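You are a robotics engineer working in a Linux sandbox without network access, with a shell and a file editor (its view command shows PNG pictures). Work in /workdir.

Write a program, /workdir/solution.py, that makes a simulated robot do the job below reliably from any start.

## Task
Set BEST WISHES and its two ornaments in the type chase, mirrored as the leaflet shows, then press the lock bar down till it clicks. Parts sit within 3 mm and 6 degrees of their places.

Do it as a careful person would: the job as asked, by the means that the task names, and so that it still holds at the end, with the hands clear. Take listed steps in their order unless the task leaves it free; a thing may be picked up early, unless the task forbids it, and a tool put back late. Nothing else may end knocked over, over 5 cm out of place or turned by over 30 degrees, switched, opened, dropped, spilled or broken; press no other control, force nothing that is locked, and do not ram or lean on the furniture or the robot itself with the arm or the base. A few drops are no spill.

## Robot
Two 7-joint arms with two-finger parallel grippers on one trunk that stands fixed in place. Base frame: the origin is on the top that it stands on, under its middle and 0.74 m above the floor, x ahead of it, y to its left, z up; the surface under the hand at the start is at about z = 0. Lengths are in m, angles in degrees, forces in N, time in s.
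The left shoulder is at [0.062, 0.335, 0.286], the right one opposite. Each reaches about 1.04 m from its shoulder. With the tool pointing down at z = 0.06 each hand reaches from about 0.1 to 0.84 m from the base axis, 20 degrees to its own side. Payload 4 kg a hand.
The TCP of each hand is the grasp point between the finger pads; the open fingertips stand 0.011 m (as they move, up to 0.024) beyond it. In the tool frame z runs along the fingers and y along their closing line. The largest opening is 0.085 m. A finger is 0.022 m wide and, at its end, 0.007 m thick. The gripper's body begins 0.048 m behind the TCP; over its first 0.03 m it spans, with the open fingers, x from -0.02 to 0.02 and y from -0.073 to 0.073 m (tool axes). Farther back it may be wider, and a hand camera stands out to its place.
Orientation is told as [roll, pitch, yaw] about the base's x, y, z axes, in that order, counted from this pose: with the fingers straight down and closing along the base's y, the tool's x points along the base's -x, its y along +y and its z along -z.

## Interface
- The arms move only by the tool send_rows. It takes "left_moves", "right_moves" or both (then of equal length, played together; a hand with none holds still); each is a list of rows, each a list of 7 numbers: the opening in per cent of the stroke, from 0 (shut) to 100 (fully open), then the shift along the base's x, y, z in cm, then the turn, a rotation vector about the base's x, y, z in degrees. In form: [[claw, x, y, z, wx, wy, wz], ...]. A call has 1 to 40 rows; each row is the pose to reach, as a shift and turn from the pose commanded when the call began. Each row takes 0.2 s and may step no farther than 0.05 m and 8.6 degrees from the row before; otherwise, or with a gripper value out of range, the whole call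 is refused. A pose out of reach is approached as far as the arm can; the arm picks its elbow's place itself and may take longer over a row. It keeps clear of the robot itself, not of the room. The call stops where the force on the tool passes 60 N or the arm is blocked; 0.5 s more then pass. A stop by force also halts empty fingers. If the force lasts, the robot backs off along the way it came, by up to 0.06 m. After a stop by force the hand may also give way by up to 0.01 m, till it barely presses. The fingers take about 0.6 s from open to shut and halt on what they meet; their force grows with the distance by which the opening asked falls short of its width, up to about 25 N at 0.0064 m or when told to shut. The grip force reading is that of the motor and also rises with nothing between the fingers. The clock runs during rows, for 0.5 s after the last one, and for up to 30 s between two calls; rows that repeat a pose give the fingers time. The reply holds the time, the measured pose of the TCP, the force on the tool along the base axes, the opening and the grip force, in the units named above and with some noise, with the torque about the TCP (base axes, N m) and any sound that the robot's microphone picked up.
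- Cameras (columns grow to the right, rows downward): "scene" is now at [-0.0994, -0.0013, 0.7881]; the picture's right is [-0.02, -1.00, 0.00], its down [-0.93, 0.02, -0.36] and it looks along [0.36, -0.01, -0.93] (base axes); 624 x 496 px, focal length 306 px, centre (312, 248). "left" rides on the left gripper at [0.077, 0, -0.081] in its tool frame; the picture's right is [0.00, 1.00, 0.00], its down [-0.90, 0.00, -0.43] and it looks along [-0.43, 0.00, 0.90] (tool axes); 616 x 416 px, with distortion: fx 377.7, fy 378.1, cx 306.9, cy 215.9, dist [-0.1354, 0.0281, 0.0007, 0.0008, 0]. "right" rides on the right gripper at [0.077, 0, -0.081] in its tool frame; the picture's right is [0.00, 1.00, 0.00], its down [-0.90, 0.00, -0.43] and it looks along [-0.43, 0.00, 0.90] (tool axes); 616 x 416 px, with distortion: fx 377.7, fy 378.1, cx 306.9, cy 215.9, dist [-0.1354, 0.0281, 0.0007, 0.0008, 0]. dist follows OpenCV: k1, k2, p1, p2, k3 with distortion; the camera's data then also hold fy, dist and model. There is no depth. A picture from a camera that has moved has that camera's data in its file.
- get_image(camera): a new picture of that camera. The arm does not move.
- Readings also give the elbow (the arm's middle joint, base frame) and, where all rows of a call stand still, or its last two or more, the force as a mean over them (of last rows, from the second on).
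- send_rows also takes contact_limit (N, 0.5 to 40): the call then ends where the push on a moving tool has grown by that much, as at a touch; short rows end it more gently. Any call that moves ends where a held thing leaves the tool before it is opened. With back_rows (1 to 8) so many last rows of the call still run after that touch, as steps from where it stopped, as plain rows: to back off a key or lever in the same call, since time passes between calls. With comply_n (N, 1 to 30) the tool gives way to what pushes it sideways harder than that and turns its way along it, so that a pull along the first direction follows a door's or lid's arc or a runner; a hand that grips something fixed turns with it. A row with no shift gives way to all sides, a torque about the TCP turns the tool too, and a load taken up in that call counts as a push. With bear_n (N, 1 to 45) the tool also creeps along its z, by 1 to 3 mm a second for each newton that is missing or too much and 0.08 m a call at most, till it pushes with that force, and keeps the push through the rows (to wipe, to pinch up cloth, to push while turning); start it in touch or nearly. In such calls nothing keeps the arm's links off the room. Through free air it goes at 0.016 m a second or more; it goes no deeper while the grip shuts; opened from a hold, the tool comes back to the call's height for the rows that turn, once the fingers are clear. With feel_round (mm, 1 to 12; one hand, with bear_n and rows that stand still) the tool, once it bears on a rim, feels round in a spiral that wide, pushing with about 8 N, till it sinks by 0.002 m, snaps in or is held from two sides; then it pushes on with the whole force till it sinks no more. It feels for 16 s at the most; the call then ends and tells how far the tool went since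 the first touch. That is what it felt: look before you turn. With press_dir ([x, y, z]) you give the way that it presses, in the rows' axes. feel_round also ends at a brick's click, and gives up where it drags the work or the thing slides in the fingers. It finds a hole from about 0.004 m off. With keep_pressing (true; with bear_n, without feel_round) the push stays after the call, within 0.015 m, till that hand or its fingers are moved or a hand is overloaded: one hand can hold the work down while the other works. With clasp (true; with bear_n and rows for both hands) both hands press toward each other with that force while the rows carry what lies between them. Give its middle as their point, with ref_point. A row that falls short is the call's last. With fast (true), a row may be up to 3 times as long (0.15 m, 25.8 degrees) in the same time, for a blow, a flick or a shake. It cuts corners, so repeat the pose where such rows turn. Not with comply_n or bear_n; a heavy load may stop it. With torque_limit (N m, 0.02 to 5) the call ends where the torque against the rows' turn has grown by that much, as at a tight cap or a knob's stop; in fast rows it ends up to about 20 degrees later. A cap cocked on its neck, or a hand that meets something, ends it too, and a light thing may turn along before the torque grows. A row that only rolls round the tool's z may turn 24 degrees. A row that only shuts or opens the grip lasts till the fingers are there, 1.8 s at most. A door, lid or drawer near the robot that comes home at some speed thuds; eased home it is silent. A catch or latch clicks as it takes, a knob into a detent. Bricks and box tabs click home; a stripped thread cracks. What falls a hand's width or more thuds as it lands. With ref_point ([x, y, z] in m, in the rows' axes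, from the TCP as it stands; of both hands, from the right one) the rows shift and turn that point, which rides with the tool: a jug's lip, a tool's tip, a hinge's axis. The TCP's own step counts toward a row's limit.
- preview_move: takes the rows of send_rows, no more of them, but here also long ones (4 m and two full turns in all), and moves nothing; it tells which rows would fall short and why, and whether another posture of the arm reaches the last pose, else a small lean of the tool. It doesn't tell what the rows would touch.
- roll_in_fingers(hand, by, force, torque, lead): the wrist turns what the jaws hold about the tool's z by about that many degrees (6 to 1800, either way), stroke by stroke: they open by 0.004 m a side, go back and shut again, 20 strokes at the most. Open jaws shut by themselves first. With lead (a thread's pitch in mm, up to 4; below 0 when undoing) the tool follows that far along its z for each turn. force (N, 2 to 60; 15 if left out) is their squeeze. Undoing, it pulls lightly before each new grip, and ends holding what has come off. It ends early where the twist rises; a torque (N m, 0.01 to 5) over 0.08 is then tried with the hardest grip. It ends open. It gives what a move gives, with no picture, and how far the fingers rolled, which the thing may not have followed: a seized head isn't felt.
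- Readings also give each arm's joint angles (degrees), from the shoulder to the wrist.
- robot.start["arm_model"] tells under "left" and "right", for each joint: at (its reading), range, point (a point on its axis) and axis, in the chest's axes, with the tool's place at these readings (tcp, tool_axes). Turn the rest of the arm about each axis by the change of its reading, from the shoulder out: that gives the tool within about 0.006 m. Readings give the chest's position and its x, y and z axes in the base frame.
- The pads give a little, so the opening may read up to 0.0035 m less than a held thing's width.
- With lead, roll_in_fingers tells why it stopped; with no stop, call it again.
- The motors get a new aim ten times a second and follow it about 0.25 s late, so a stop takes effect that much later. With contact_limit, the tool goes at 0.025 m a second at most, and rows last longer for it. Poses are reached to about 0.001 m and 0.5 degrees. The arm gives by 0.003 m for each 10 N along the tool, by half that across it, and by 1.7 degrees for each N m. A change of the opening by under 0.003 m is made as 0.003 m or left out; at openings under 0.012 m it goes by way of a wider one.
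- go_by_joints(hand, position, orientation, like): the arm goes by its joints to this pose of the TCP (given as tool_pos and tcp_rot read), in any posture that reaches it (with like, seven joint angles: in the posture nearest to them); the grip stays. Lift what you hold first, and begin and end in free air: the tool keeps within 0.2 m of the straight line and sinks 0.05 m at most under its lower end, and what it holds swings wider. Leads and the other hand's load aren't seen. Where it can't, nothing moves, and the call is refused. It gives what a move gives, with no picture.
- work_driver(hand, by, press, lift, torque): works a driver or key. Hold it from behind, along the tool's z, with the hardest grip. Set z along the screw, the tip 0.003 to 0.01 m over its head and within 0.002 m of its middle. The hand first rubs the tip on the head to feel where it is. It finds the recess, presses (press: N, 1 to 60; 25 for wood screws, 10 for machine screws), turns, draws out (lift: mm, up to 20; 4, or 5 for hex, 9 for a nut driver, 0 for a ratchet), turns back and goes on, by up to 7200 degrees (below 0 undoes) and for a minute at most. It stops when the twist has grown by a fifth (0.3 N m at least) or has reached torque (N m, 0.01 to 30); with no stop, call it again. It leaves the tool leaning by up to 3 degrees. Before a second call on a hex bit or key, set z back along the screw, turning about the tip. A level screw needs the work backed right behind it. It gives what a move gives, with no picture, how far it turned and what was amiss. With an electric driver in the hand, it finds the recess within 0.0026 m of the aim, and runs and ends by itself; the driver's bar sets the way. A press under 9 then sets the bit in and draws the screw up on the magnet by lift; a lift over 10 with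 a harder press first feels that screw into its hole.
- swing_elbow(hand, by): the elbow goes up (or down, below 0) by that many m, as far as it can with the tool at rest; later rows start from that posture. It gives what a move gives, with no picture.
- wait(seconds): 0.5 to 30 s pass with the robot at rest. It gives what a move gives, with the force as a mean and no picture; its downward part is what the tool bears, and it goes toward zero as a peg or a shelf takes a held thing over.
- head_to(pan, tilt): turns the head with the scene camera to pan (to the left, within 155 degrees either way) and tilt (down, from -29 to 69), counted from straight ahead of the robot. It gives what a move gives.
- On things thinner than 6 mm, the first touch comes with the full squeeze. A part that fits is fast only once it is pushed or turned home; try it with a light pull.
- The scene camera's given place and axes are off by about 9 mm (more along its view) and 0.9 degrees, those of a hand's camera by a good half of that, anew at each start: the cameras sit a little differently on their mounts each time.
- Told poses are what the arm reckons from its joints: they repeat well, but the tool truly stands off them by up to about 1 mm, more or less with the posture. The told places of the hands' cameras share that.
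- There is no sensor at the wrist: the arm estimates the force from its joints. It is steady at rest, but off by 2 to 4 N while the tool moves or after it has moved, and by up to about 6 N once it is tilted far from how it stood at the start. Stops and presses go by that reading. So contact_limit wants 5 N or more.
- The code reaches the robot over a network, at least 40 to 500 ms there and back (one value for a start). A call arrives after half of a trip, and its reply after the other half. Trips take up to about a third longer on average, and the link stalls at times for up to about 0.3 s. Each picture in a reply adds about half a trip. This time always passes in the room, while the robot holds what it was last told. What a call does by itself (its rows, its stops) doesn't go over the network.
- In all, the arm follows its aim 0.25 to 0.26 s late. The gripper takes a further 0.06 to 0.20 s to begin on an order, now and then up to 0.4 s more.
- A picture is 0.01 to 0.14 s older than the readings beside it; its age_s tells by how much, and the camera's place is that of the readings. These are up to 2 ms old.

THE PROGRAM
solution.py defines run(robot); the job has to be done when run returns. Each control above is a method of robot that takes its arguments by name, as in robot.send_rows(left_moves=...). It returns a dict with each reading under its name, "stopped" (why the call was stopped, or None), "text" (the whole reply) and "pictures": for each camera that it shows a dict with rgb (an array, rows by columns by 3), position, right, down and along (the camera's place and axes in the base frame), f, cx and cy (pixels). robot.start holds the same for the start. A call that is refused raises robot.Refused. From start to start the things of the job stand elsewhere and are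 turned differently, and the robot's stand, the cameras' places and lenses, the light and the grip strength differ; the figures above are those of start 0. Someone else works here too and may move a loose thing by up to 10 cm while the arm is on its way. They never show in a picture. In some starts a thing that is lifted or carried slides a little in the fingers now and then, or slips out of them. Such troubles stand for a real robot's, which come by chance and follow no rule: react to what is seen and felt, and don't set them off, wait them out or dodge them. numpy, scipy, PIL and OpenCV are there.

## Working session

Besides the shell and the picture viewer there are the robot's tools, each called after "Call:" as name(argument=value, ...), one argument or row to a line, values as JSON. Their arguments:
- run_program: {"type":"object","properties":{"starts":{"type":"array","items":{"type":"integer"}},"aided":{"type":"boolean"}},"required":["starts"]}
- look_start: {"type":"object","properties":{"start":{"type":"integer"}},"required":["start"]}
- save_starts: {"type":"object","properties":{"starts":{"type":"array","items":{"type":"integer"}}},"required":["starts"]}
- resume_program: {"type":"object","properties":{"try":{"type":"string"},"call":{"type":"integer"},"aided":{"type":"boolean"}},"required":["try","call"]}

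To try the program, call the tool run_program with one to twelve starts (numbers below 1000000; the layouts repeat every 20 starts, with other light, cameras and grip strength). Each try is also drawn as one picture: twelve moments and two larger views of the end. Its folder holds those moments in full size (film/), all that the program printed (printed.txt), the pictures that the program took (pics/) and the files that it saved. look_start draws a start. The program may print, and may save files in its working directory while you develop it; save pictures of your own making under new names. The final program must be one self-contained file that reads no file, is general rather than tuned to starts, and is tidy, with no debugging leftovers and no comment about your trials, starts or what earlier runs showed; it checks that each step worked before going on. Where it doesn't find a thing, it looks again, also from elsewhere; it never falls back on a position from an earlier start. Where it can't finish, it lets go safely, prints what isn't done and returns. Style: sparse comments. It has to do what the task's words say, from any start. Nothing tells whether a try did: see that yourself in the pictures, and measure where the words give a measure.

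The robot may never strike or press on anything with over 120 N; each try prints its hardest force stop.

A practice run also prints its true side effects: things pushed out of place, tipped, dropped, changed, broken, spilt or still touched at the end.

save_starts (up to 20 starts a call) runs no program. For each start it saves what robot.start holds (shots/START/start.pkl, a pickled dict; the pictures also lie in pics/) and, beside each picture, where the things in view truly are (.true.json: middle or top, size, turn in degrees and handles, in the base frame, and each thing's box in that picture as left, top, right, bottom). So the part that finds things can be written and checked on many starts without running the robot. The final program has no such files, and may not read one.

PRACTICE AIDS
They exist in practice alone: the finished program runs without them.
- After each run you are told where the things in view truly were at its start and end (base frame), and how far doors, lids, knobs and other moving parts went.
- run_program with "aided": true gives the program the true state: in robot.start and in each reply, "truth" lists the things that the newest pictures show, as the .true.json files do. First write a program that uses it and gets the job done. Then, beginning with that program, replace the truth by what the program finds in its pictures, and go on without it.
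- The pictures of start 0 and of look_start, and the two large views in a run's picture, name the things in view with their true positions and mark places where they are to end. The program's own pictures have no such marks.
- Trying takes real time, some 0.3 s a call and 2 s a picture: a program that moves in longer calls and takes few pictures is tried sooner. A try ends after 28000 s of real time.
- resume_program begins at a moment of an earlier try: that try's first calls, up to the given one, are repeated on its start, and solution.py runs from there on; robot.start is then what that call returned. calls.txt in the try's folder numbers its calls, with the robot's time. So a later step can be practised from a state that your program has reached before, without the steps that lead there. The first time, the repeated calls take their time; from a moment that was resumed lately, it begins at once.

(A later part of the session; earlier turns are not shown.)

```bash
cd /workdir; ls; ls runs | tail -30; wc -l src/*; cat dev/build.sh; cat dev/ev.sh
```

```text
dev
log.txt
pics
runs
shots
solution.py
src
start0
005_start0
006_start0
006_start2
006_start3
006_start5
006_start8
006_start9
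007_start0
008_start1
008_start2
008_start3
008_start4
008_start5
008_start6
008_start7
008_start8
009_start0
010_start10
010_start11
010_start12
010_start13
010_start14
010_start9
011_start0
011_start10
011_start14
011_start3
012_start1
012_start10
012_start2
   25 src/a_head.py
   19 src/b_glyphs.py
  340 src/c_vision.py
  139 src/d_strays.py
  107 src/e_arm.py
   84 src/f_grasps.py
  428 src/g_job.py
 1142 total
#!/bin/bash
cd /workdir; cat src/[a-z]_*.py > dev/sol.py
if [ "$1" = dbg ]; then cat dev/sol.py dev/debug.py > solution.py; elif [ "$1" = final ]; then cp dev/sol.py solution.py; fi
#!/bin/bash
for d in "$@"; do echo "== $d"; grep -E "^(DROP|EXAMINE|GIVE|REFIND|real)|ROUNDABOUT|PREVIEW|heard.*(thud|crack)|stopped" $d/log.txt | grep -v "changed by as much" | cut -c1-${W:-190}; done
```

```bash
cd /workdir; cat src/a_head.py; cut -c1-160 src/b_glyphs.py | head -40; cat src/c_vision.py
```

```text
"""Sets BEST WISHES and its ornaments in the type chase and locks them in with the bar.

Lengths are in mm, angles in degrees, poses are 4x4 matrices. The frame of a part or of the chase has its origin in
the middle of its foot, x along the rows toward the lock bar, y toward the letters' heads and z up.
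"""
from collections import namedtuple
from functools import lru_cache
from itertools import islice, product

import cv2
import numpy as np
from numpy.linalg import inv, norm
from scipy.ndimage import gaussian_filter1d
from scipy.spatial.transform import Rotation

# The forme as the leaflet shows it, from the closed end of the chase to the bar.
ROWS = ((22.95, ('heart', 'T', 'S', 'E', 'B', 'daisy')), (-22.95, ('S', 'E', 'H', 'S', 'I', 'W')))
WIDTH = {'heart': 21.7, 'daisy': 22.4, 'B': 20.4, 'E': 17.4, 'H': 22.0, 'I': 13.0, 'S': 18.9, 'T': 18.2, 'W': 29.0}
KINDS, SYMMETRIC = (*WIDTH, 'bar'), ('H', 'I', 'daisy', 'bar')
DEPTH, BODY, FACE = 25.0, 21.0, 23.0
PLATE, HANDLE = (21.8, 71.0, 12.7), (13.0, 39.6, 32.0)
CHASE, FLOOR = (180.0, 110.0, 20.0), 10.0
ROW_START, ROW_END, CHANNEL_END, WALL, RIB = -71.0, 49.7, 72.3, 35.9, 10.05
PAD = 11.0, 42.6, 10.8

# Outlines of the raised, mirrored faces: x,y in 0.1 mm; ' / ' begins a hole.
GLYPHS = {
    'heart': '0,-79 26,-46 61,-15 84,12 91,38 84,61 65,78 42,83 17,75 -1,58 -19,73 -43,83 -65,78 -84,61 -91,38 '
             '-84,12 -62,-16 -26,-46',
    'daisy': '70,-28 88,-15 96,1 90,15 68,28 74,54 68,66 51,75 28,72 15,88 -1,95 -16,91 -30,71 -53,75 -68,68 '
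             '-75,53 -70,28 -90,15 -96,0 -90,-15 -70,-29 -75,-53 -68,-68 -53,-75 -29,-70 -16,-90 0,-96 15,-89 '
             '28,-71 52,-75 67,-66 74,-53',
    'B': '83,-105 83,104 -5,104 -46,100 -69,79 -77,52 -70,25 -42,3 -71,-7 -86,-26 -87,-60 -76,-84 -48,-101 '
         '-12,-103 / -5,19 -24,26 -34,47 -27,66 -3,71 49,70 49,20 / -13,-73 -37,-65 -45,-41 -35,-20 -10,-13 '
         '48,-14 50,-72',
    'E': '-71,-104 72,-105 74,105 -65,105 -65,72 37,71 36,19 -58,17 -58,-15 36,-16 37,-72 -71,-73',
    'H': '-93,-104 -47,-104 -47,-13 48,-13 50,-104 97,-104 94,104 50,104 48,23 -46,23 -48,105 -94,105',
    'I': '-26,-104 27,-104 28,103 -25,105',
    'S': '-21,-105 16,-104 38,-100 63,-86 76,-61 77,-53 76,-47 47,-42 23,-72 -11,-72 -28,-69 -41,-54 -39,-35 '
         '-30,-24 38,-5 60,11 66,22 72,40 68,67 59,87 43,96 17,105 -28,104 -57,89 -69,76 -72,58 -63,48 -39,51 '
         '-24,71 -4,75 23,73 34,56 25,30 -52,7 -66,-4 -79,-28 -77,-54 -71,-80 -51,-94',
    'T': '-18,-105 20,-105 21,70 74,72 74,103 -75,104 -75,72 -17,72',
    'W': '-129,104 -82,-105 -34,-104 -1,50 33,-104 81,-104 128,104 89,104 55,-57 21,104 -23,104 -59,-57 -90,104',
}

WARM, GREY, DARK, NOT_GREEN, RED = (1, -.5, -.5), (1 / 3,) * 3, (-1 / 3,) * 3, (.5, -1, .5), (1, -1, 0)

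Box = namedtuple('Box', 'pose low high')
Fit = namedtuple('Fit', 'kind pose agree edges')


# ---- geometry ----

def pose(x=0, y=0, z=0, yaw=0, pitch=0, roll=0):
    T = np.eye(4)
    T[:3, :3] = Rotation.from_euler('ZYX', (yaw, pitch, roll), degrees=True).as_matrix()
    T[:3, 3] = x, y, z
    return T


def nudge(v):
    T = np.eye(4)
    T[:3, :3] = Rotation.from_rotvec(v[3:], degrees=True).as_matrix()
    T[:3, 3] = v[:3]
    return T


def apply(T, points):
    return np.asarray(points) @ T[:3, :3].T + T[:3, 3]


def yaw_of(T):
    return np.degrees(np.arctan2(T[1, 0], T[0, 0]))


def turn_of(T):
    return Rotation.from_matrix(T[:3, :3]).as_rotvec(degrees=True)


def apart(A, B):
    return norm(A[:2, 3] - B[:2, 3])


def facing(kind, T):
    """Of the two poses of a part that is the same turned round, the one that faces away from the robot."""
    return T @ pose(yaw=180) if kind in SYMMETRIC and T[0, 1] < 0 else T


def solids(kind, T=np.eye(4)):
    sizes = (PLATE, HANDLE) if kind == 'bar' else (CHASE,) if kind == 'chase' else ((WIDTH[kind], DEPTH, FACE),)
    return [Box(T, np.array([-x / 2, -y / 2, 0]), np.array([x / 2, y / 2, z])) for x, y, z in sizes]


def fingertip(opening):
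    """How far the fingertips stand beyond the TCP."""
    return np.sqrt(56.7 ** 2 - (opening / 2 - 5.5) ** 2) - 32


def fingers(T, opening):
    inner, tip = opening / 2, fingertip(opening)
    spans = ((12, inner, inner + 9, tip - 42, tip + 1), (15, inner + 7, inner + 20, tip - 50, tip - 17),
             (21, inner - 1, inner + 60, tip - 90, tip - 38))
    return [Box(T, np.array([-x, min(s * a, s * b), top]), np.array([x, max(s * a, s * b), end]))
            for x, a, b, top, end in spans for s in (1, -1)]


def hidden(eye, points, boxes):
    result = np.zeros(len(points), bool)
    for box in boxes:
        back = inv(box.pose)
        p = apply(back, points)
        ray = apply(back, eye) - p
        ray[np.abs(ray) < 1e-9] = 1e-9
        a, b = (box.low - p) / ray, (box.high - p) / ray
        result |= np.maximum(np.minimum(a, b).max(1), 0) < np.minimum(np.maximum(a, b).min(1), 1)
    return result


# ---- edge models: rows of (middle, half tangent, direction in which the colour falls off, colour) ----

def segment(a, b, out, colour, step, trim=0.):
    a, b = np.array(a, float), np.array(b, float)
    length = norm(b - a)
    count = max(1, round((length - 2 * trim) / step))
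    along, size = (b - a) / length, (length - 2 * trim) / count
    return [[*(a + along * (trim + size * (k + .5))), *(along * size / 2), *out, *colour] for k in range(count)]


def sides(polygon):
    for a, b in zip(polygon, np.roll(polygon, -1, 0)):
        yield a, b, np.array([b[1] - a[1], a[0] - b[0], 0]) / norm(b - a)


def silhouette(low, high, radius, eye, colour, step):
    low, high, edges = np.add(low, radius), np.subtract(high, radius), []
    for axis in range(3):
        i, j = (axis + 1) % 3, (axis + 2) % 3
        for si, sj in ((-1, -1), (-1, 1), (1, -1), (1, 1)):
            a = low.copy()
            a[i], a[j] = (high if si > 0 else low)[i], (high if sj > 0 else low)[j]
            b, ray, out = a.copy(), eye - a, np.zeros(3)
            b[axis] = high[axis]
            if ray[i] * si * ray[j] * sj < 0:
                out[i], out[j] = si * abs(ray[j]), sj * abs(ray[i])
                out /= norm(out)
                edges += segment(a + radius * out, b + radius * out, out, colour, step, .7)
    return np.array(edges)


@lru_cache(None)
def glyph(kind):
    """The edges of a raised face, and its mask with 0.1 mm pixels."""
    polygons = [np.array([p.split(',') for p in text.split()], np.int32) for text in GLYPHS[kind].split('/')]
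    edges = [e for polygon in polygons for a, b, out in sides(polygon / 10)
             for e in segment((*a, FACE), (*b, FACE), -out, WARM, 3, .25)]
    return np.array(edges), cv2.fillPoly(np.zeros((401, 401), np.uint8), polygons, 1, offset=(200, 200))


def on_glyph(kind, points):
    pixel = np.clip(np.round(points[..., :2] * 10).astype(int) + 200, 0, 400)
    return glyph(kind)[1][pixel[..., 1], pixel[..., 0]] > 0


def block_edges(kind, eye):
    def at_height(p, z):
        return p + (eye - p) * ((z - p[:, 2]) / (eye[2] - p[:, 2]))[:, None]

    def behind_glyph(p):
        return np.any([on_glyph(kind, at_height(p, z)) for z in np.linspace(BODY, FACE, 4)], 0)

    half = np.array([WIDTH[kind], DEPTH]) / 2
    outline = silhouette((*-half, 0), (*half, BODY), .9, eye, WARM, 4)
    if eye[2] - FACE < .25 * norm(eye):
        return outline
    face = glyph(kind)[0].copy()
    face[((eye - face[:, :3]) * face[:, 6:9]).sum(1) < 0, 2] = BODY
    wood = at_height(face[:, :3] - .9 * face[:, 6:9], BODY)
    face = face[(np.abs(wood[:, :2]) < half).all(1) & ~behind_glyph(wood)]
    return np.r_[outline[~behind_glyph(outline[:, :3] - .8 * outline[:, 6:9])], face]


def bar_edges(eye):
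    plate, handle = solids('bar')
    edges = np.r_[silhouette(plate.low, plate.high, 2, eye, RED, 4),
                  silhouette(handle.low + (0, 0, 8), handle.high, 2, eye, RED, 4)]
    beside = edges[:, :3] + 1.5 * edges[:, 6:9]
    return edges[~hidden(eye, beside + (beside - eye), (plate, handle))]


def chase_edges(eye):
    x, y, top = CHASE[0] / 2, CHASE[1] / 2, CHASE[2]
    rim = np.array([(-x, -y), (x, -y), (x, y), (-x, y)])
    well = np.array([(ROW_START, WALL), (CHANNEL_END, WALL), (CHANNEL_END, -WALL), (ROW_START, -WALL),
                     (ROW_START, -RIB), (ROW_END, -RIB), (ROW_END, RIB), (ROW_START, RIB)])
    edges = []
    for polygon, height, backdrop in ((rim, top, NOT_GREEN), (well, top - FLOOR, GREY)):
        for a, b, out in sides(polygon):
            for e in segment((*a, top), (*b, top), out, GREY, 6, 1.5):
                ray = eye - e[:3]
                wall_angle = np.degrees(height * (ray @ out) / (ray @ ray))
                if wall_angle > .5:
                    edges.append(e)
                elif wall_angle < -.05:
                    edges.append(e[:9] + list(backdrop))
    return np.array(edges)


def pad_edges():
    """The free edges of the fully opened finger pads, in the tool frame."""
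    half, inner, tip = PAD
    edges = []
    for s in (1, -1):
        edges += segment((half, s * inner, tip), (-half, s * inner, tip), (0, -s, 0), DARK, 3, 4)
        edges += segment((-half, s * inner, tip), (-half, s * inner, tip - 30), (0, -s, 0), DARK, 3, 4)
    return np.array(edges)


def model_edges(kind, eye):
    if kind in WIDTH:
        return block_edges(kind, eye)
    return pad_edges() if kind == 'pads' else bar_edges(eye) if kind == 'bar' else chase_edges(eye)


# ---- pictures ----

class View:
    def __init__(self, picture, mount=np.eye(4), hand=()):
        self.rgb = picture['rgb'].astype(np.float32)
        self.size = np.array(self.rgb.shape[1::-1])
        self.told = pose(*np.multiply(picture['position'], 1000))
        axes = np.transpose([picture['right'], picture['down'], picture['along']])
        self.told[:3, :3] = Rotation.from_matrix(axes).as_matrix()
        self.mount, self.hand = mount, list(hand)
        self.focal = np.array([picture['f'], picture.get('fy', picture['f'])])
        self.centre = np.array([picture['cx'], picture['cy']])
        self.distortion = picture.get('dist', np.zeros(5))

    @property
    def pose(self):
        return self.told @ self.mount

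    def project(self, T, points):
        q = apply(inv(self.pose) @ T, points)
        x, y = np.moveaxis(np.clip(q[..., :2] / np.maximum(q[..., 2:], 1), -3, 3), -1, 0)
        k1, k2, p1, p2, k3 = self.distortion
        r2 = x * x + y * y
        gain = 1 + r2 * (k1 + r2 * (k2 + r2 * k3))
        return self.centre + self.focal * np.stack([x * gain + 2 * p1 * x * y + p2 * (r2 + 2 * x * x),
                                                    y * gain + 2 * p2 * x * y + p1 * (r2 + 2 * y * y)], -1)

    def contains(self, pixels):
        return ((pixels > 4) & (pixels < self.size - 5)).all(-1)

    def sample(self, pixels):
        grid = pixels.reshape(-1, pixels.shape[-2], 2).astype(np.float32)
        colours = cv2.remap(self.rgb, grid, None, cv2.INTER_CUBIC, borderMode=cv2.BORDER_REPLICATE)
        return colours.reshape(*pixels.shape[:-1], 3)


def plane(half, cell):
    count = round(half / cell)
    x, y = np.meshgrid(*[np.arange(-count, count + 1) * cell] * 2)
    return np.stack([x, y, 0 * x], -1)


class Trace:
    """Where the visible edges of a model at pose T are found in a view, within reach pixels."""

    def __init__(self, view, kind, T, reach, others=()):
        eye = view.pose[:3, 3]
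        E = model_edges(kind, apply(inv(T), eye))
        seen = view.contains(view.project(T, E[:, :3])) & ~hidden(eye, apply(T, E[:, :3]), view.hand)
        for side in (-1, 1):
            seen &= ~hidden(eye, apply(T, E[:, :3] + side * E[:, 6:9]), others)
        self.view, self.count = view, seen.sum()
        self.points, tangent, out, colour = np.split(E[seen], 4, 1)
        self.found, self.normal, self.strength = np.zeros((0, 2)), np.zeros((0, 2)), np.zeros(0)
        if self.count:
            self.search(T, tangent, out, colour, reach)
        self.weight = np.clip(self.strength / 8, 0, 1) ** 2

    def search(self, T, tangent, out, colour, reach):
        view, p = self.view, self.points
        at = view.project(T, p)
        along = view.project(T, p + tangent) - at
        normal = along[:, ::-1] * (1, -1) / norm(along, axis=1)[:, None]
        normal *= np.sign(((view.project(T, p + out / 2) - at) * normal).sum(1))[:, None]
        offsets = np.arange(-reach - 3, reach + 3.1, .5)
        grid = (at[:, None, None] + np.linspace(-1, 1, 9)[:, None, None] * along[:, None, None]
                + offsets[:, None] * normal[:, None, None])
        profile = (view.sample(grid).mean(1) * colour[:, None]).sum(-1)
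        fall = -2 * gaussian_filter1d(profile, 1.6, axis=1, order=1, mode='nearest')
        peak, row = np.argmax(fall[:, 6:-6], 1) + 6, np.arange(len(p))
        a, b, c = (fall[row, peak + k] for k in (-1, 0, 1))
        offset = offsets[peak] + np.clip(.25 * (a - c) / np.minimum(a - 2 * b + c, -1e-6), -.5, .5)
        self.found, self.normal = at + normal * offset[:, None], normal
        self.strength = np.where((b >= a) & (b >= c) & (b > .7), b, 0)

    def miss(self, T):
        return ((self.view.project(T, self.points) - self.found) * self.normal).sum(1)


def solve(misses, weight, x, sigma, scale):
    """Robust least squares on misses(x), linearised at x, with a prior of width sigma round zero."""
    sigma, now = np.asarray(sigma, float), misses(x)
    J = np.transpose([(misses(x + .01 * unit) - now) / .01 for unit in np.eye(len(x))]) * sigma
    start = x / np.maximum(sigma, 1e-9)
    now, y = now - J @ start, start
    for factor in (4, 2, 1, 1, 1, 1):
        w = weight / (1 + ((now + J @ y) / (factor * scale)) ** 2)
        y = -np.linalg.solve(J.T @ (J * w[:, None]) + np.eye(len(x)), J.T @ (w * now))
    return y * sigma


def fit(kind, T, views, sigma, reaches=(5, 3, 2), others=()):
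    """Fits a model to its edges; sigma tells how far it may shift and turn in its own axes."""
    x = np.zeros(6)
    for reach in reaches:
        traces = [Trace(view, kind, T @ nudge(x), reach, others) for view in views]
        x = solve(lambda v: np.concatenate([t.miss(T @ nudge(v)) for t in traces]),
                  np.concatenate([t.weight for t in traces]), x, sigma, max(.5, reach / 6))
    T = T @ nudge(x)
    faint = 1.2 if kind == 'chase' else 2
    agree = min(((np.abs(t.miss(T)) < 1.2) & (t.strength > faint)).sum() / max(t.count, 1) for t in traces)
    return Fit(kind, T, agree, min(t.count for t in traces))


@lru_cache(None)
def template(kind, yaw):
    """What a thing looks like from above, and where that look is known."""
    half, cell = {'chase': (120, 3), 'bar': (44, 1.5)}.get(kind, (20, .8))
    p = apply(pose(yaw=-yaw), plane(half, cell))
    outside = (np.abs(p[..., :2]) - solids(kind)[0].high[:2]).max(-1)
    if kind == 'chase':
        value, known = outside < 0, (outside > -18) & (outside < 14)
    elif kind == 'bar':
        value, known = outside < 0, outside < 6
    else:
        value, known = ~on_glyph(kind, p), outside < -.5
    value = cv2.GaussianBlur(value.astype(np.float32), (0, 0), .7)
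    value = (value - value[known].mean()) * known
    return value / norm(value), known.astype(np.float32)


def matches(view, kind, frame, half, yaws, limit=4):
    """The likeliest poses of a thing that stands on the xy plane of frame within half of its origin."""
    margin, cell, height = {'chase': (120, 3, 16), 'bar': (44, 1.5, 12)}.get(kind, (20, .8, 22))
    grid = plane(half + margin, cell)
    pixels = view.project(frame @ pose(z=height), grid)
    r, g, b = np.moveaxis(view.sample(pixels), -1, 0)
    if kind == 'chase':
        image = -150 * np.minimum(np.ptp([r, g, b], axis=0) / (np.max([r, g, b], 0) + 10), .35)
    elif kind == 'bar':
        image = np.clip(300 * (r - g) / (r + g + 10), 60, 120)
    else:
        image = np.maximum(r - (g + b) / 2, 0)
    scores = []
    for yaw in yaws:
        value, known = template(kind, yaw)
        spread = cv2.filter2D(image * image, -1, known) - cv2.filter2D(image, -1, known) ** 2 / known.sum()
        scores.append(cv2.filter2D(image, -1, value) / np.sqrt(np.maximum(spread, 0) + 16 * known.sum()))
    score = np.max(scores, 0) * view.contains(pixels) * (np.abs(grid).max(-1) <= half)
    peaks = np.argwhere((score > .45) & (score == cv2.dilate(score, np.ones((13, 13)))))
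    peaks = sorted(map(tuple, peaks), key=lambda p: -score[p])[:limit]
    return [(score[p], frame @ pose(*grid[p], yaws[np.argmax([s[p] for s in scores])])) for p in peaks]


def merit(found):
    return found.agree if found.edges >= 20 else 0


def best(fits):
    return max(fits, key=merit, default=None)


def find_parts(view, frame, half, yaws):
    """The upright parts that stand near the origin of frame."""
    fits = [(score * merit(f), f) for kind in KINDS for score, T in matches(view, kind, frame, half, yaws, 6)
            if score > .55 for f in [fit(kind, T, [view], (4, 4, 6, 0, 0, 8), (4, 3, 2))]]
    found = []
    for rank, part in sorted(fits, key=lambda f: -f[0]):
        if rank > .4 and all(apart(part.pose, other.pose) > 12 for other in found):
            found.append(part._replace(pose=facing(part.kind, part.pose)))
    return found
```

```bash
cd /workdir; cat src/d_strays.py src/e_arm.py src/f_grasps.py
```

```text
# ---- parts that have fallen and may lie any way ----

MIDDLE = pose(z=BODY / 2)
QUARTER_TURNS = [nudge([0, 0, 0, *v]) for v in Rotation.create_group('O').as_rotvec(degrees=True)]


def skin(box, cell):
    """Points on the faces of a box, each with its outward normal times the area that it stands for."""
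    size, rows = box.high - box.low, []
    for axis, side in product(range(3), (0, 1)):
        cuts = [np.linspace(.02, .98, int(length / cell) + 2) for length in size]
        cuts[axis] = [side]
        points = box.low + size * list(product(*cuts))
        normal = np.eye(3)[axis] * (2 * side - 1) * size.prod() / size[axis] / len(points)
        rows += [[*p, *normal] for p in points]
    return np.array(rows)


@lru_cache(None)
def surface(kind):
    """The skin of a part, and which of its points lie on the dark face."""
    boxes = solids(kind)
    if kind == 'bar':
        rows = np.r_[skin(boxes[0], 5), skin(boxes[1]._replace(low=boxes[1].low + (0, 0, PLATE[2])), 5)]
        return rows, np.zeros(len(rows), int)
    rows = skin(boxes[0]._replace(high=boxes[0].high - (0, 0, FACE - BODY)), 3.5)
    dark = (rows[:, 5] > 0) & on_glyph(kind, rows)
    rows[dark, 2] = FACE
    return rows, dark.astype(int)


def chase_solids(T):
    x, y, top = CHASE[0] / 2, CHASE[1] / 2, CHASE[2]
    spans = ((-x, x, -y, y, FLOOR), (-x, x, WALL, y, top), (-x, x, -y, -WALL, top), (-x, ROW_START, -y, y, top),
             (CHANNEL_END, x, -y, y, top), (-x, ROW_END, -RIB, RIB, top))
    return [Box(T, np.array([a, c, 0]), np.array([b, d, z])) for a, b, c, d, z in spans]


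def distance(points, box):
    p = apply(inv(box.pose), points)
    return np.maximum(box.low - p, p - box.high).max(-1)


def clearance(points, boxes, floor=0):
    return np.min([points[..., 2] - floor] + [distance(points, box) for box in boxes], axis=(0, -1))


def nearby(boxes, point, within):
    return [box for box in boxes if distance(point, box) < within]


def lowest(kind, T):
    return apply(T, surface(kind)[0][:, :3])[:, 2].min()


def levelled(T):
    """The nearest pose at which a face lies flat, turned about the part's middle."""
    axis = np.argmax(np.abs(T[2, :3]))
    turn = Rotation.align_vectors([np.eye(3)[axis] * np.sign(T[2, axis])], [T[2, :3]])[0]
    return T @ MIDDLE @ nudge([0, 0, 0, *-turn.as_rotvec(degrees=True)]) @ inv(MIDDLE)


def covered(view, boxes):
    mask = np.zeros(view.size[::-1], np.uint8)
    for box in boxes:
        pixels = view.project(box.pose, skin(box._replace(low=box.low - 1, high=box.high + 1), 20)[:, :3])
        cv2.fillConvexPoly(mask, cv2.convexHull(pixels.astype(np.int32)), 1)
    return mask


def evidence(view, kind, grey, known):
    """How much each pixel speaks for the body of a part that is not among the known ones, and for its face."""
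    r, g, b = np.moveaxis(cv2.GaussianBlur(view.rgb, (0, 0), .7) * grey.mean() / grey + 5, -1, 0)
    red, yellow, light = (r - g) / (r + g), (g - b) / (g + b), g / cv2.blur(g, (101, 101))
    body = red > .3 if kind == 'bar' else (yellow > .06) & (red > -.04) & (red < .3)
    face = np.where(body, -1, np.clip(.3 + 5 * red, -1, .3) + np.clip(2 - 4 * light, 0, .7))
    hand, wide = covered(view, view.hand), 2 * int(17 * view.focal[0] / view.pose[2, 3]) + 1
    table = cv2.morphologyEx(body | hand, cv2.MORPH_OPEN, np.ones((wide, wide)))
    maps = np.where(table | hand | covered(view, known), -.1, [2 * body - 1, face])
    return np.pad(maps, ((0, 0), (1, 1), (1, 1)))


def look_up(view, maps, points, layer=0):
    pixel = np.clip(view.project(np.eye(4), points) + 1.5, 0, view.size + 1).astype(int)
    return maps[layer, pixel[..., 1], pixel[..., 0]]


def blobs(view, maps, frame, half):
    """The places where something of a block's size is unaccounted for, likeliest first."""
    grid = apply(frame, plane(half, 2))
    image = (look_up(view, maps, grid) > 0).astype(np.float32)
    image = cv2.GaussianBlur(image, (0, 0), 3) - cv2.GaussianBlur(image, (0, 0), 12)
    peaks = (image > .25) & (image == cv2.dilate(image, np.ones((21, 21))))
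    return grid[peaks][np.argsort(-image[peaks])]


def fit_any_way(kind, place, views, maps, others):
    """Finds the pose of a part near place: by the colours that it covers, then by its edges."""
    rng, (rows, dark) = np.random.default_rng(0), surface(kind)

    def cover(poses):
        turned = poses[:, :3, :3].swapaxes(1, 2)
        points, normals = rows[:, :3] @ turned + poses[:, None, :3, 3], rows[:, 3:] @ turned
        score = 60 * np.minimum(clearance(points[:, ::3], near) + 2, 0)
        for view, seen in zip(views, maps):
            ray = view.pose[:3, 3] - poses[:, :3, 3]
            area = np.maximum(np.einsum('pki,pi->pk', normals, ray / norm(ray, axis=1)[:, None]), 0)
            score += (area * look_up(view, seen, points, dark)).sum(1) / len(views)
        return score

    def climb(poses, shift, turn, rounds):
        score = cover(poses)
        for k in np.geomspace(1, .3, rounds):
            steps = np.array([nudge(v) for v in rng.normal(0, k, (len(poses), 6)) * np.repeat((shift, turn), 3)])
            trial = poses @ MIDDLE @ steps @ inv(MIDDLE)
            gain = np.maximum(cover(trial) - score, 0)
            poses[gain > 0], score = trial[gain > 0], score + gain
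        return poses[np.argsort(-score)]

    def turned_every_way(centres):
        return np.array([T @ turn @ inv(MIDDLE) for T in centres for turn in QUARTER_TURNS])

    def refined(T):
        T = fit(kind, T, views, (2, 2, 2, 5, 5, 5), (6, 4, 2), others).pose
        if np.abs(T[2, :3]).max() > .995 or np.abs(T[2, :3]).max() > .97 and not nearby(near, T[:3, 3], 20):
            T = levelled(T)
            T = fit(kind, T, views, (2, 2, 2, *5 * np.abs(T[2, :3])), (4, 2), others).pose
        agree = np.mean([fit(kind, T, [view], (.7, .7, .7, 0, 0, 0), (3,), others).agree for view in views])
        return 7.5 * cover(T[None])[0] / np.abs(rows[:, 3:]).sum() + agree, Fit(kind, facing(kind, T), agree, len(rows))

    near = nearby(others, place, 50)
    poses = climb(turned_every_way(pose(*place[:2], z, yaw) for z in (13, 30) for yaw in (0, 30, 60)), 6, 14, 35)
    found = [refined(T) for T in climb(poses[:24], 2, 7, 40)[:6]]
    for _ in range(2):
        leader = max(found, key=lambda f: f[0])[1]
        found += [refined(T) for T in climb(turned_every_way([leader.pose @ MIDDLE]), 1.2, 2, 20)[:16]]
    return max(found, key=lambda f: f[0])


# ---- the arms ----

PARK, READY = (-10, -10, 0, 60, 0, 90, 90), (60, 28, 0, 82, 0, 70, 30)
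TOOL_DOWN = np.diag([-1., 1, -1])
FACING, CLEAR = -90, 90


class Stuck(Exception):
    pass


def lifted(T, height):
    return pose(z=height) @ T


class Arm:
    def __init__(self, robot, name):
        self.robot, self.name, self.side = robot, name, 1 if name == 'left' else -1
        self.reading, self.claw, self.heard = robot.start, 100., ''
        self.mount, self.offset, self.grey = np.eye(4), np.eye(4), np.ones(3)
        self.model, self.chest = robot.start['arm_model'][name], np.array(robot.start['chest position'])
        self.shoulder = 1000 * self.chest + (62, 335 * self.side, 0)

    @property
    def told(self):
        T = pose(*np.multiply(self.reading[self.name + '_tool_pos'], 1000))
        turn = Rotation.from_euler('xyz', self.reading[self.name + '_tcp_rot'], degrees=True)
        T[:3, :3] = turn.as_matrix() @ TOOL_DOWN
        return T

    @property
    def pose(self):
        return self.told @ self.offset

    @property
    def opening(self):
        return 1000 * self.reading[self.name + '_gripper_width']

    def tool(self, x=0, y=0, z=0, lean=0):
        """The hand pointing down, closing along y, with its wrist leaning toward +x and its camera outboard."""
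        return pose(x, y, z, pitch=lean) @ np.diag([self.side, -self.side, -1, 1])

    def reaches(self, T):
        wrist = T[:3, 3] - 309.5 * T[:3, 2]
        return 262 < norm(wrist - self.shoulder) < 715 and wrist[0] < 375 and -self.side * T[1, 0] > -.3

    def look(self):
        picture = self.robot.get_image(camera=self.name)['pictures'][self.name]
        return View(picture, self.mount, fingers(self.pose, self.opening))

    def find_pads(self, views):
        """Measures where the open pads are on the hand; the last of the views is of its present pose."""
        view = views[-1]
        view.rgb, view.hand = np.mean([v.rgb for v in views], 0), []
        pads = fit('pads', self.pose, [view], (3, 3, 3, 0, 0, 0), (12, 6, 3, 2))
        if merit(pads) > .8:
            self.offset = inv(self.told) @ pads.pose

    def take_posture(self, angles):
        M, T = self.model, np.eye(4)
        for point, axis, at, angle in zip(M['point'], M['axis'], M['at'], angles):
            T = T @ pose(*point) @ nudge([0, 0, 0, *(np.divide(axis, norm(axis)) * (angle - at))]) @ inv(pose(*point))
        turn = Rotation.from_matrix(T[:3, :3] @ np.transpose(M['tool_axes']) @ TOOL_DOWN)
        self.reading = self.robot.go_by_joints(hand=self.name, position=(apply(T, M['tcp']) + self.chest).tolist(),
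                                               orientation=turn.as_euler('xyz', degrees=True).tolist(),
                                               like=[float(a) for a in angles])
        if self.reading['stopped']:
            raise Stuck('the %s arm was stopped: %s' % (self.name, self.reading['stopped']))

    def moves(self, poses):
        start = self.told
        return {self.name + '_moves': [[self.claw, *((T - start)[:3, 3] / 10).tolist(), *turn_of(T @ inv(start)).tolist()]
                                       for T in np.array(poses) @ inv(self.offset)]}

    def can_follow(self, *waypoints):
        return 'short' not in self.robot.preview_move(**self.moves(waypoints))['text']

    def send(self, poses, **options):
        self.reading = self.robot.send_rows(**self.moves(poses), **options)
        self.heard += ''.join(line for line in self.reading['text'].splitlines() if line.startswith('heard'))
        return not self.reading['stopped']

    def go(self, *waypoints, step=40, opening=None, **options):
        """Moves along straight lines through the waypoints; tells whether nothing stopped the hand."""
        if opening is not None:
            self.claw = min(100., opening / .85)
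        path = [self.pose]
        for T in waypoints:
            last = path[-1]
            way = np.r_[apply(inv(last), T[:3, 3]), turn_of(inv(last) @ T)]
            count = int(max(norm(way[:3]) / step, norm(way[3:]) / 7.5)) + 1
            path += [last @ nudge(way * k / count) for k in range(1, count + 1)]
        parts = [path[first:first + 39] for first in range(1, len(path), 39)]
        return all(self.send(part + part[-1:], **options) for part in parts)

    def route(self, T, height):
        """Rises, crosses over no lower than height and comes down on T."""
        return [lifted(X, height - X[2, 3]) for X in (self.pose, T) if X[2, 3] < height - 2] + [T]

    def travel(self, T, height=CLEAR, **options):
        return self.go(*self.route(T, height), **options)

    def grip(self, opening):
        self.claw = min(100., opening / .85)
        self.send([self.pose])


# ---- ways to hold a part ----

# grasp is the hand in the part's frame; rest is where the hand puts the part down, None if it goes into the chase.
Way = namedtuple('Way', 'arm grasp span opening rest')
LEANS = range(-50, 51, 10)
TRAY_RIM = 13.5


def span(kind):
    return HANDLE[1] if kind == 'bar' else DEPTH


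def setting_grasp(arm, kind, lean):
    """Clear of the chase's top and of the neighbour in the row."""
    s, c = np.sin(np.radians(lean)), np.cos(np.radians(lean))
    if kind == 'bar':
        x, z = 2.5, PLATE[2] + 2.5
    else:
        x, z = max(0, 13 - WIDTH[kind] / 2), CHASE[2] - FLOOR + 1.5
    tip = fingertip(span(kind))
    return arm.tool(x + max(0, -12 * s) + tip * s, 0, z + 11 * abs(s) + tip * c, lean)


@lru_cache(None)
def hand_points(width, slack):
    """Points on the fingers as they close on width, on the gripper's body and on the camera."""
    tip, inner = fingertip(width), (width + slack) / 2
    boxes = (((-11, width / 2, tip - 38), (11, inner + 7.5, tip), 6),
             ((-14, inner + 7, tip - 50), (14, inner + 20, tip - 17), 12),
             ((-20, 0, -78), (20, 73, -40), 16), ((-40, 0, -160), (40, 50, -78), 22),
             ((50, 0, -110), (100, 25, -68), 16))
    half = np.concatenate([skin(Box(None, np.array(a), np.array(b)), cell)[:, :3] for a, b, cell in boxes])
    return np.r_[half, half * (1, -1, 1)]


def best_opening(hand, width, obstacles, floor=0):
    """The room that the fingers have between the part and other things, and the opening that gives it."""
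    return max((min(slack / 2, clearance(apply(hand, hand_points(width, slack)), obstacles, floor)), width + slack)
               for slack in (16, 11, 8, 5) if width + slack < 85)


def any_grasps(part, obstacles, on_bare_mat):
    """Grasps across any side of the part from above, each with its cost, its span and its opening."""
    boxes, T, pad = solids(part.kind), part.pose, plane(10, 2).reshape(-1, 3)[:, (0, 2, 1)]
    floor = np.clip(lowest(part.kind, T), 0, 4)
    for box, turn, lean in product(boxes, QUARTER_TURNS, range(-40, 50, 10)):
        axes = pose(*(box.low + box.high) / 2) @ turn @ pose(pitch=lean)
        if (T @ axes)[2, 2] > -.6:
            continue
        width = round(np.abs(axes[:3, 1]) @ (box.high - box.low), 1)
        others, options = obstacles + [other._replace(pose=T) for other in boxes if other is not box], []
        for along, depth in product((0, -6, 6), (4, 0, -4, -8)):
            tip = axes @ pose(along, 0, depth)
            area, G = 4 * (distance(apply(tip, pad - (0, 0, 11)), box) < 0).sum(), tip @ pose(z=-fingertip(width))
            low = apply(T @ tip, [(-11, 0, 0), (11, 0, 0)])[:, 2].min()
            if area >= 50 and low > floor + 1.5:
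                room, opening = best_opening(T @ G, width, others, floor)
                risk = 50 * max(0, 3 - room) + (0 if on_bare_mat else 15 * max(0, TRAY_RIM - low))
                if room > .8:
                    options.append((risk + max(0, 200 - area) / 5 + abs(along), G, width, opening))
        if options:
            yield min(options, key=lambda option: option[0])


def awkwardness(kind, T):
    """How far a part that lies flat is from standing upright and facing the way of the chase."""
    if T[2, 2] < .5:
        return 100 * (1 - T[2, 2]) + 40 * (1 - np.abs(T[0, :2]).max()) + 60
    return 50 * (1 - facing(kind, T)[0, 1])


def rests(arm, kind, G):
    """Ways to turn the hand so that the part settles on a face, each with its cost."""
    for lean in LEANS:
        hand = arm.tool(lean=lean)
        X = hand @ inv(G)
        flat, tilt = levelled(X), np.degrees(np.arccos(min(1, np.abs(X[2, :3]).max())))
        if tilt < 20.5:
            hand = pose(*-(X @ MIDDLE)[:2, 3], -lowest(kind, X)) @ hand
            for yaw in range(-90, 91, 15):
                turn = pose(yaw=FACING + yaw)
                yield awkwardness(kind, turn @ flat) + tilt + abs(lean) / 5 + abs(yaw) / 8, turn @ hand
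```

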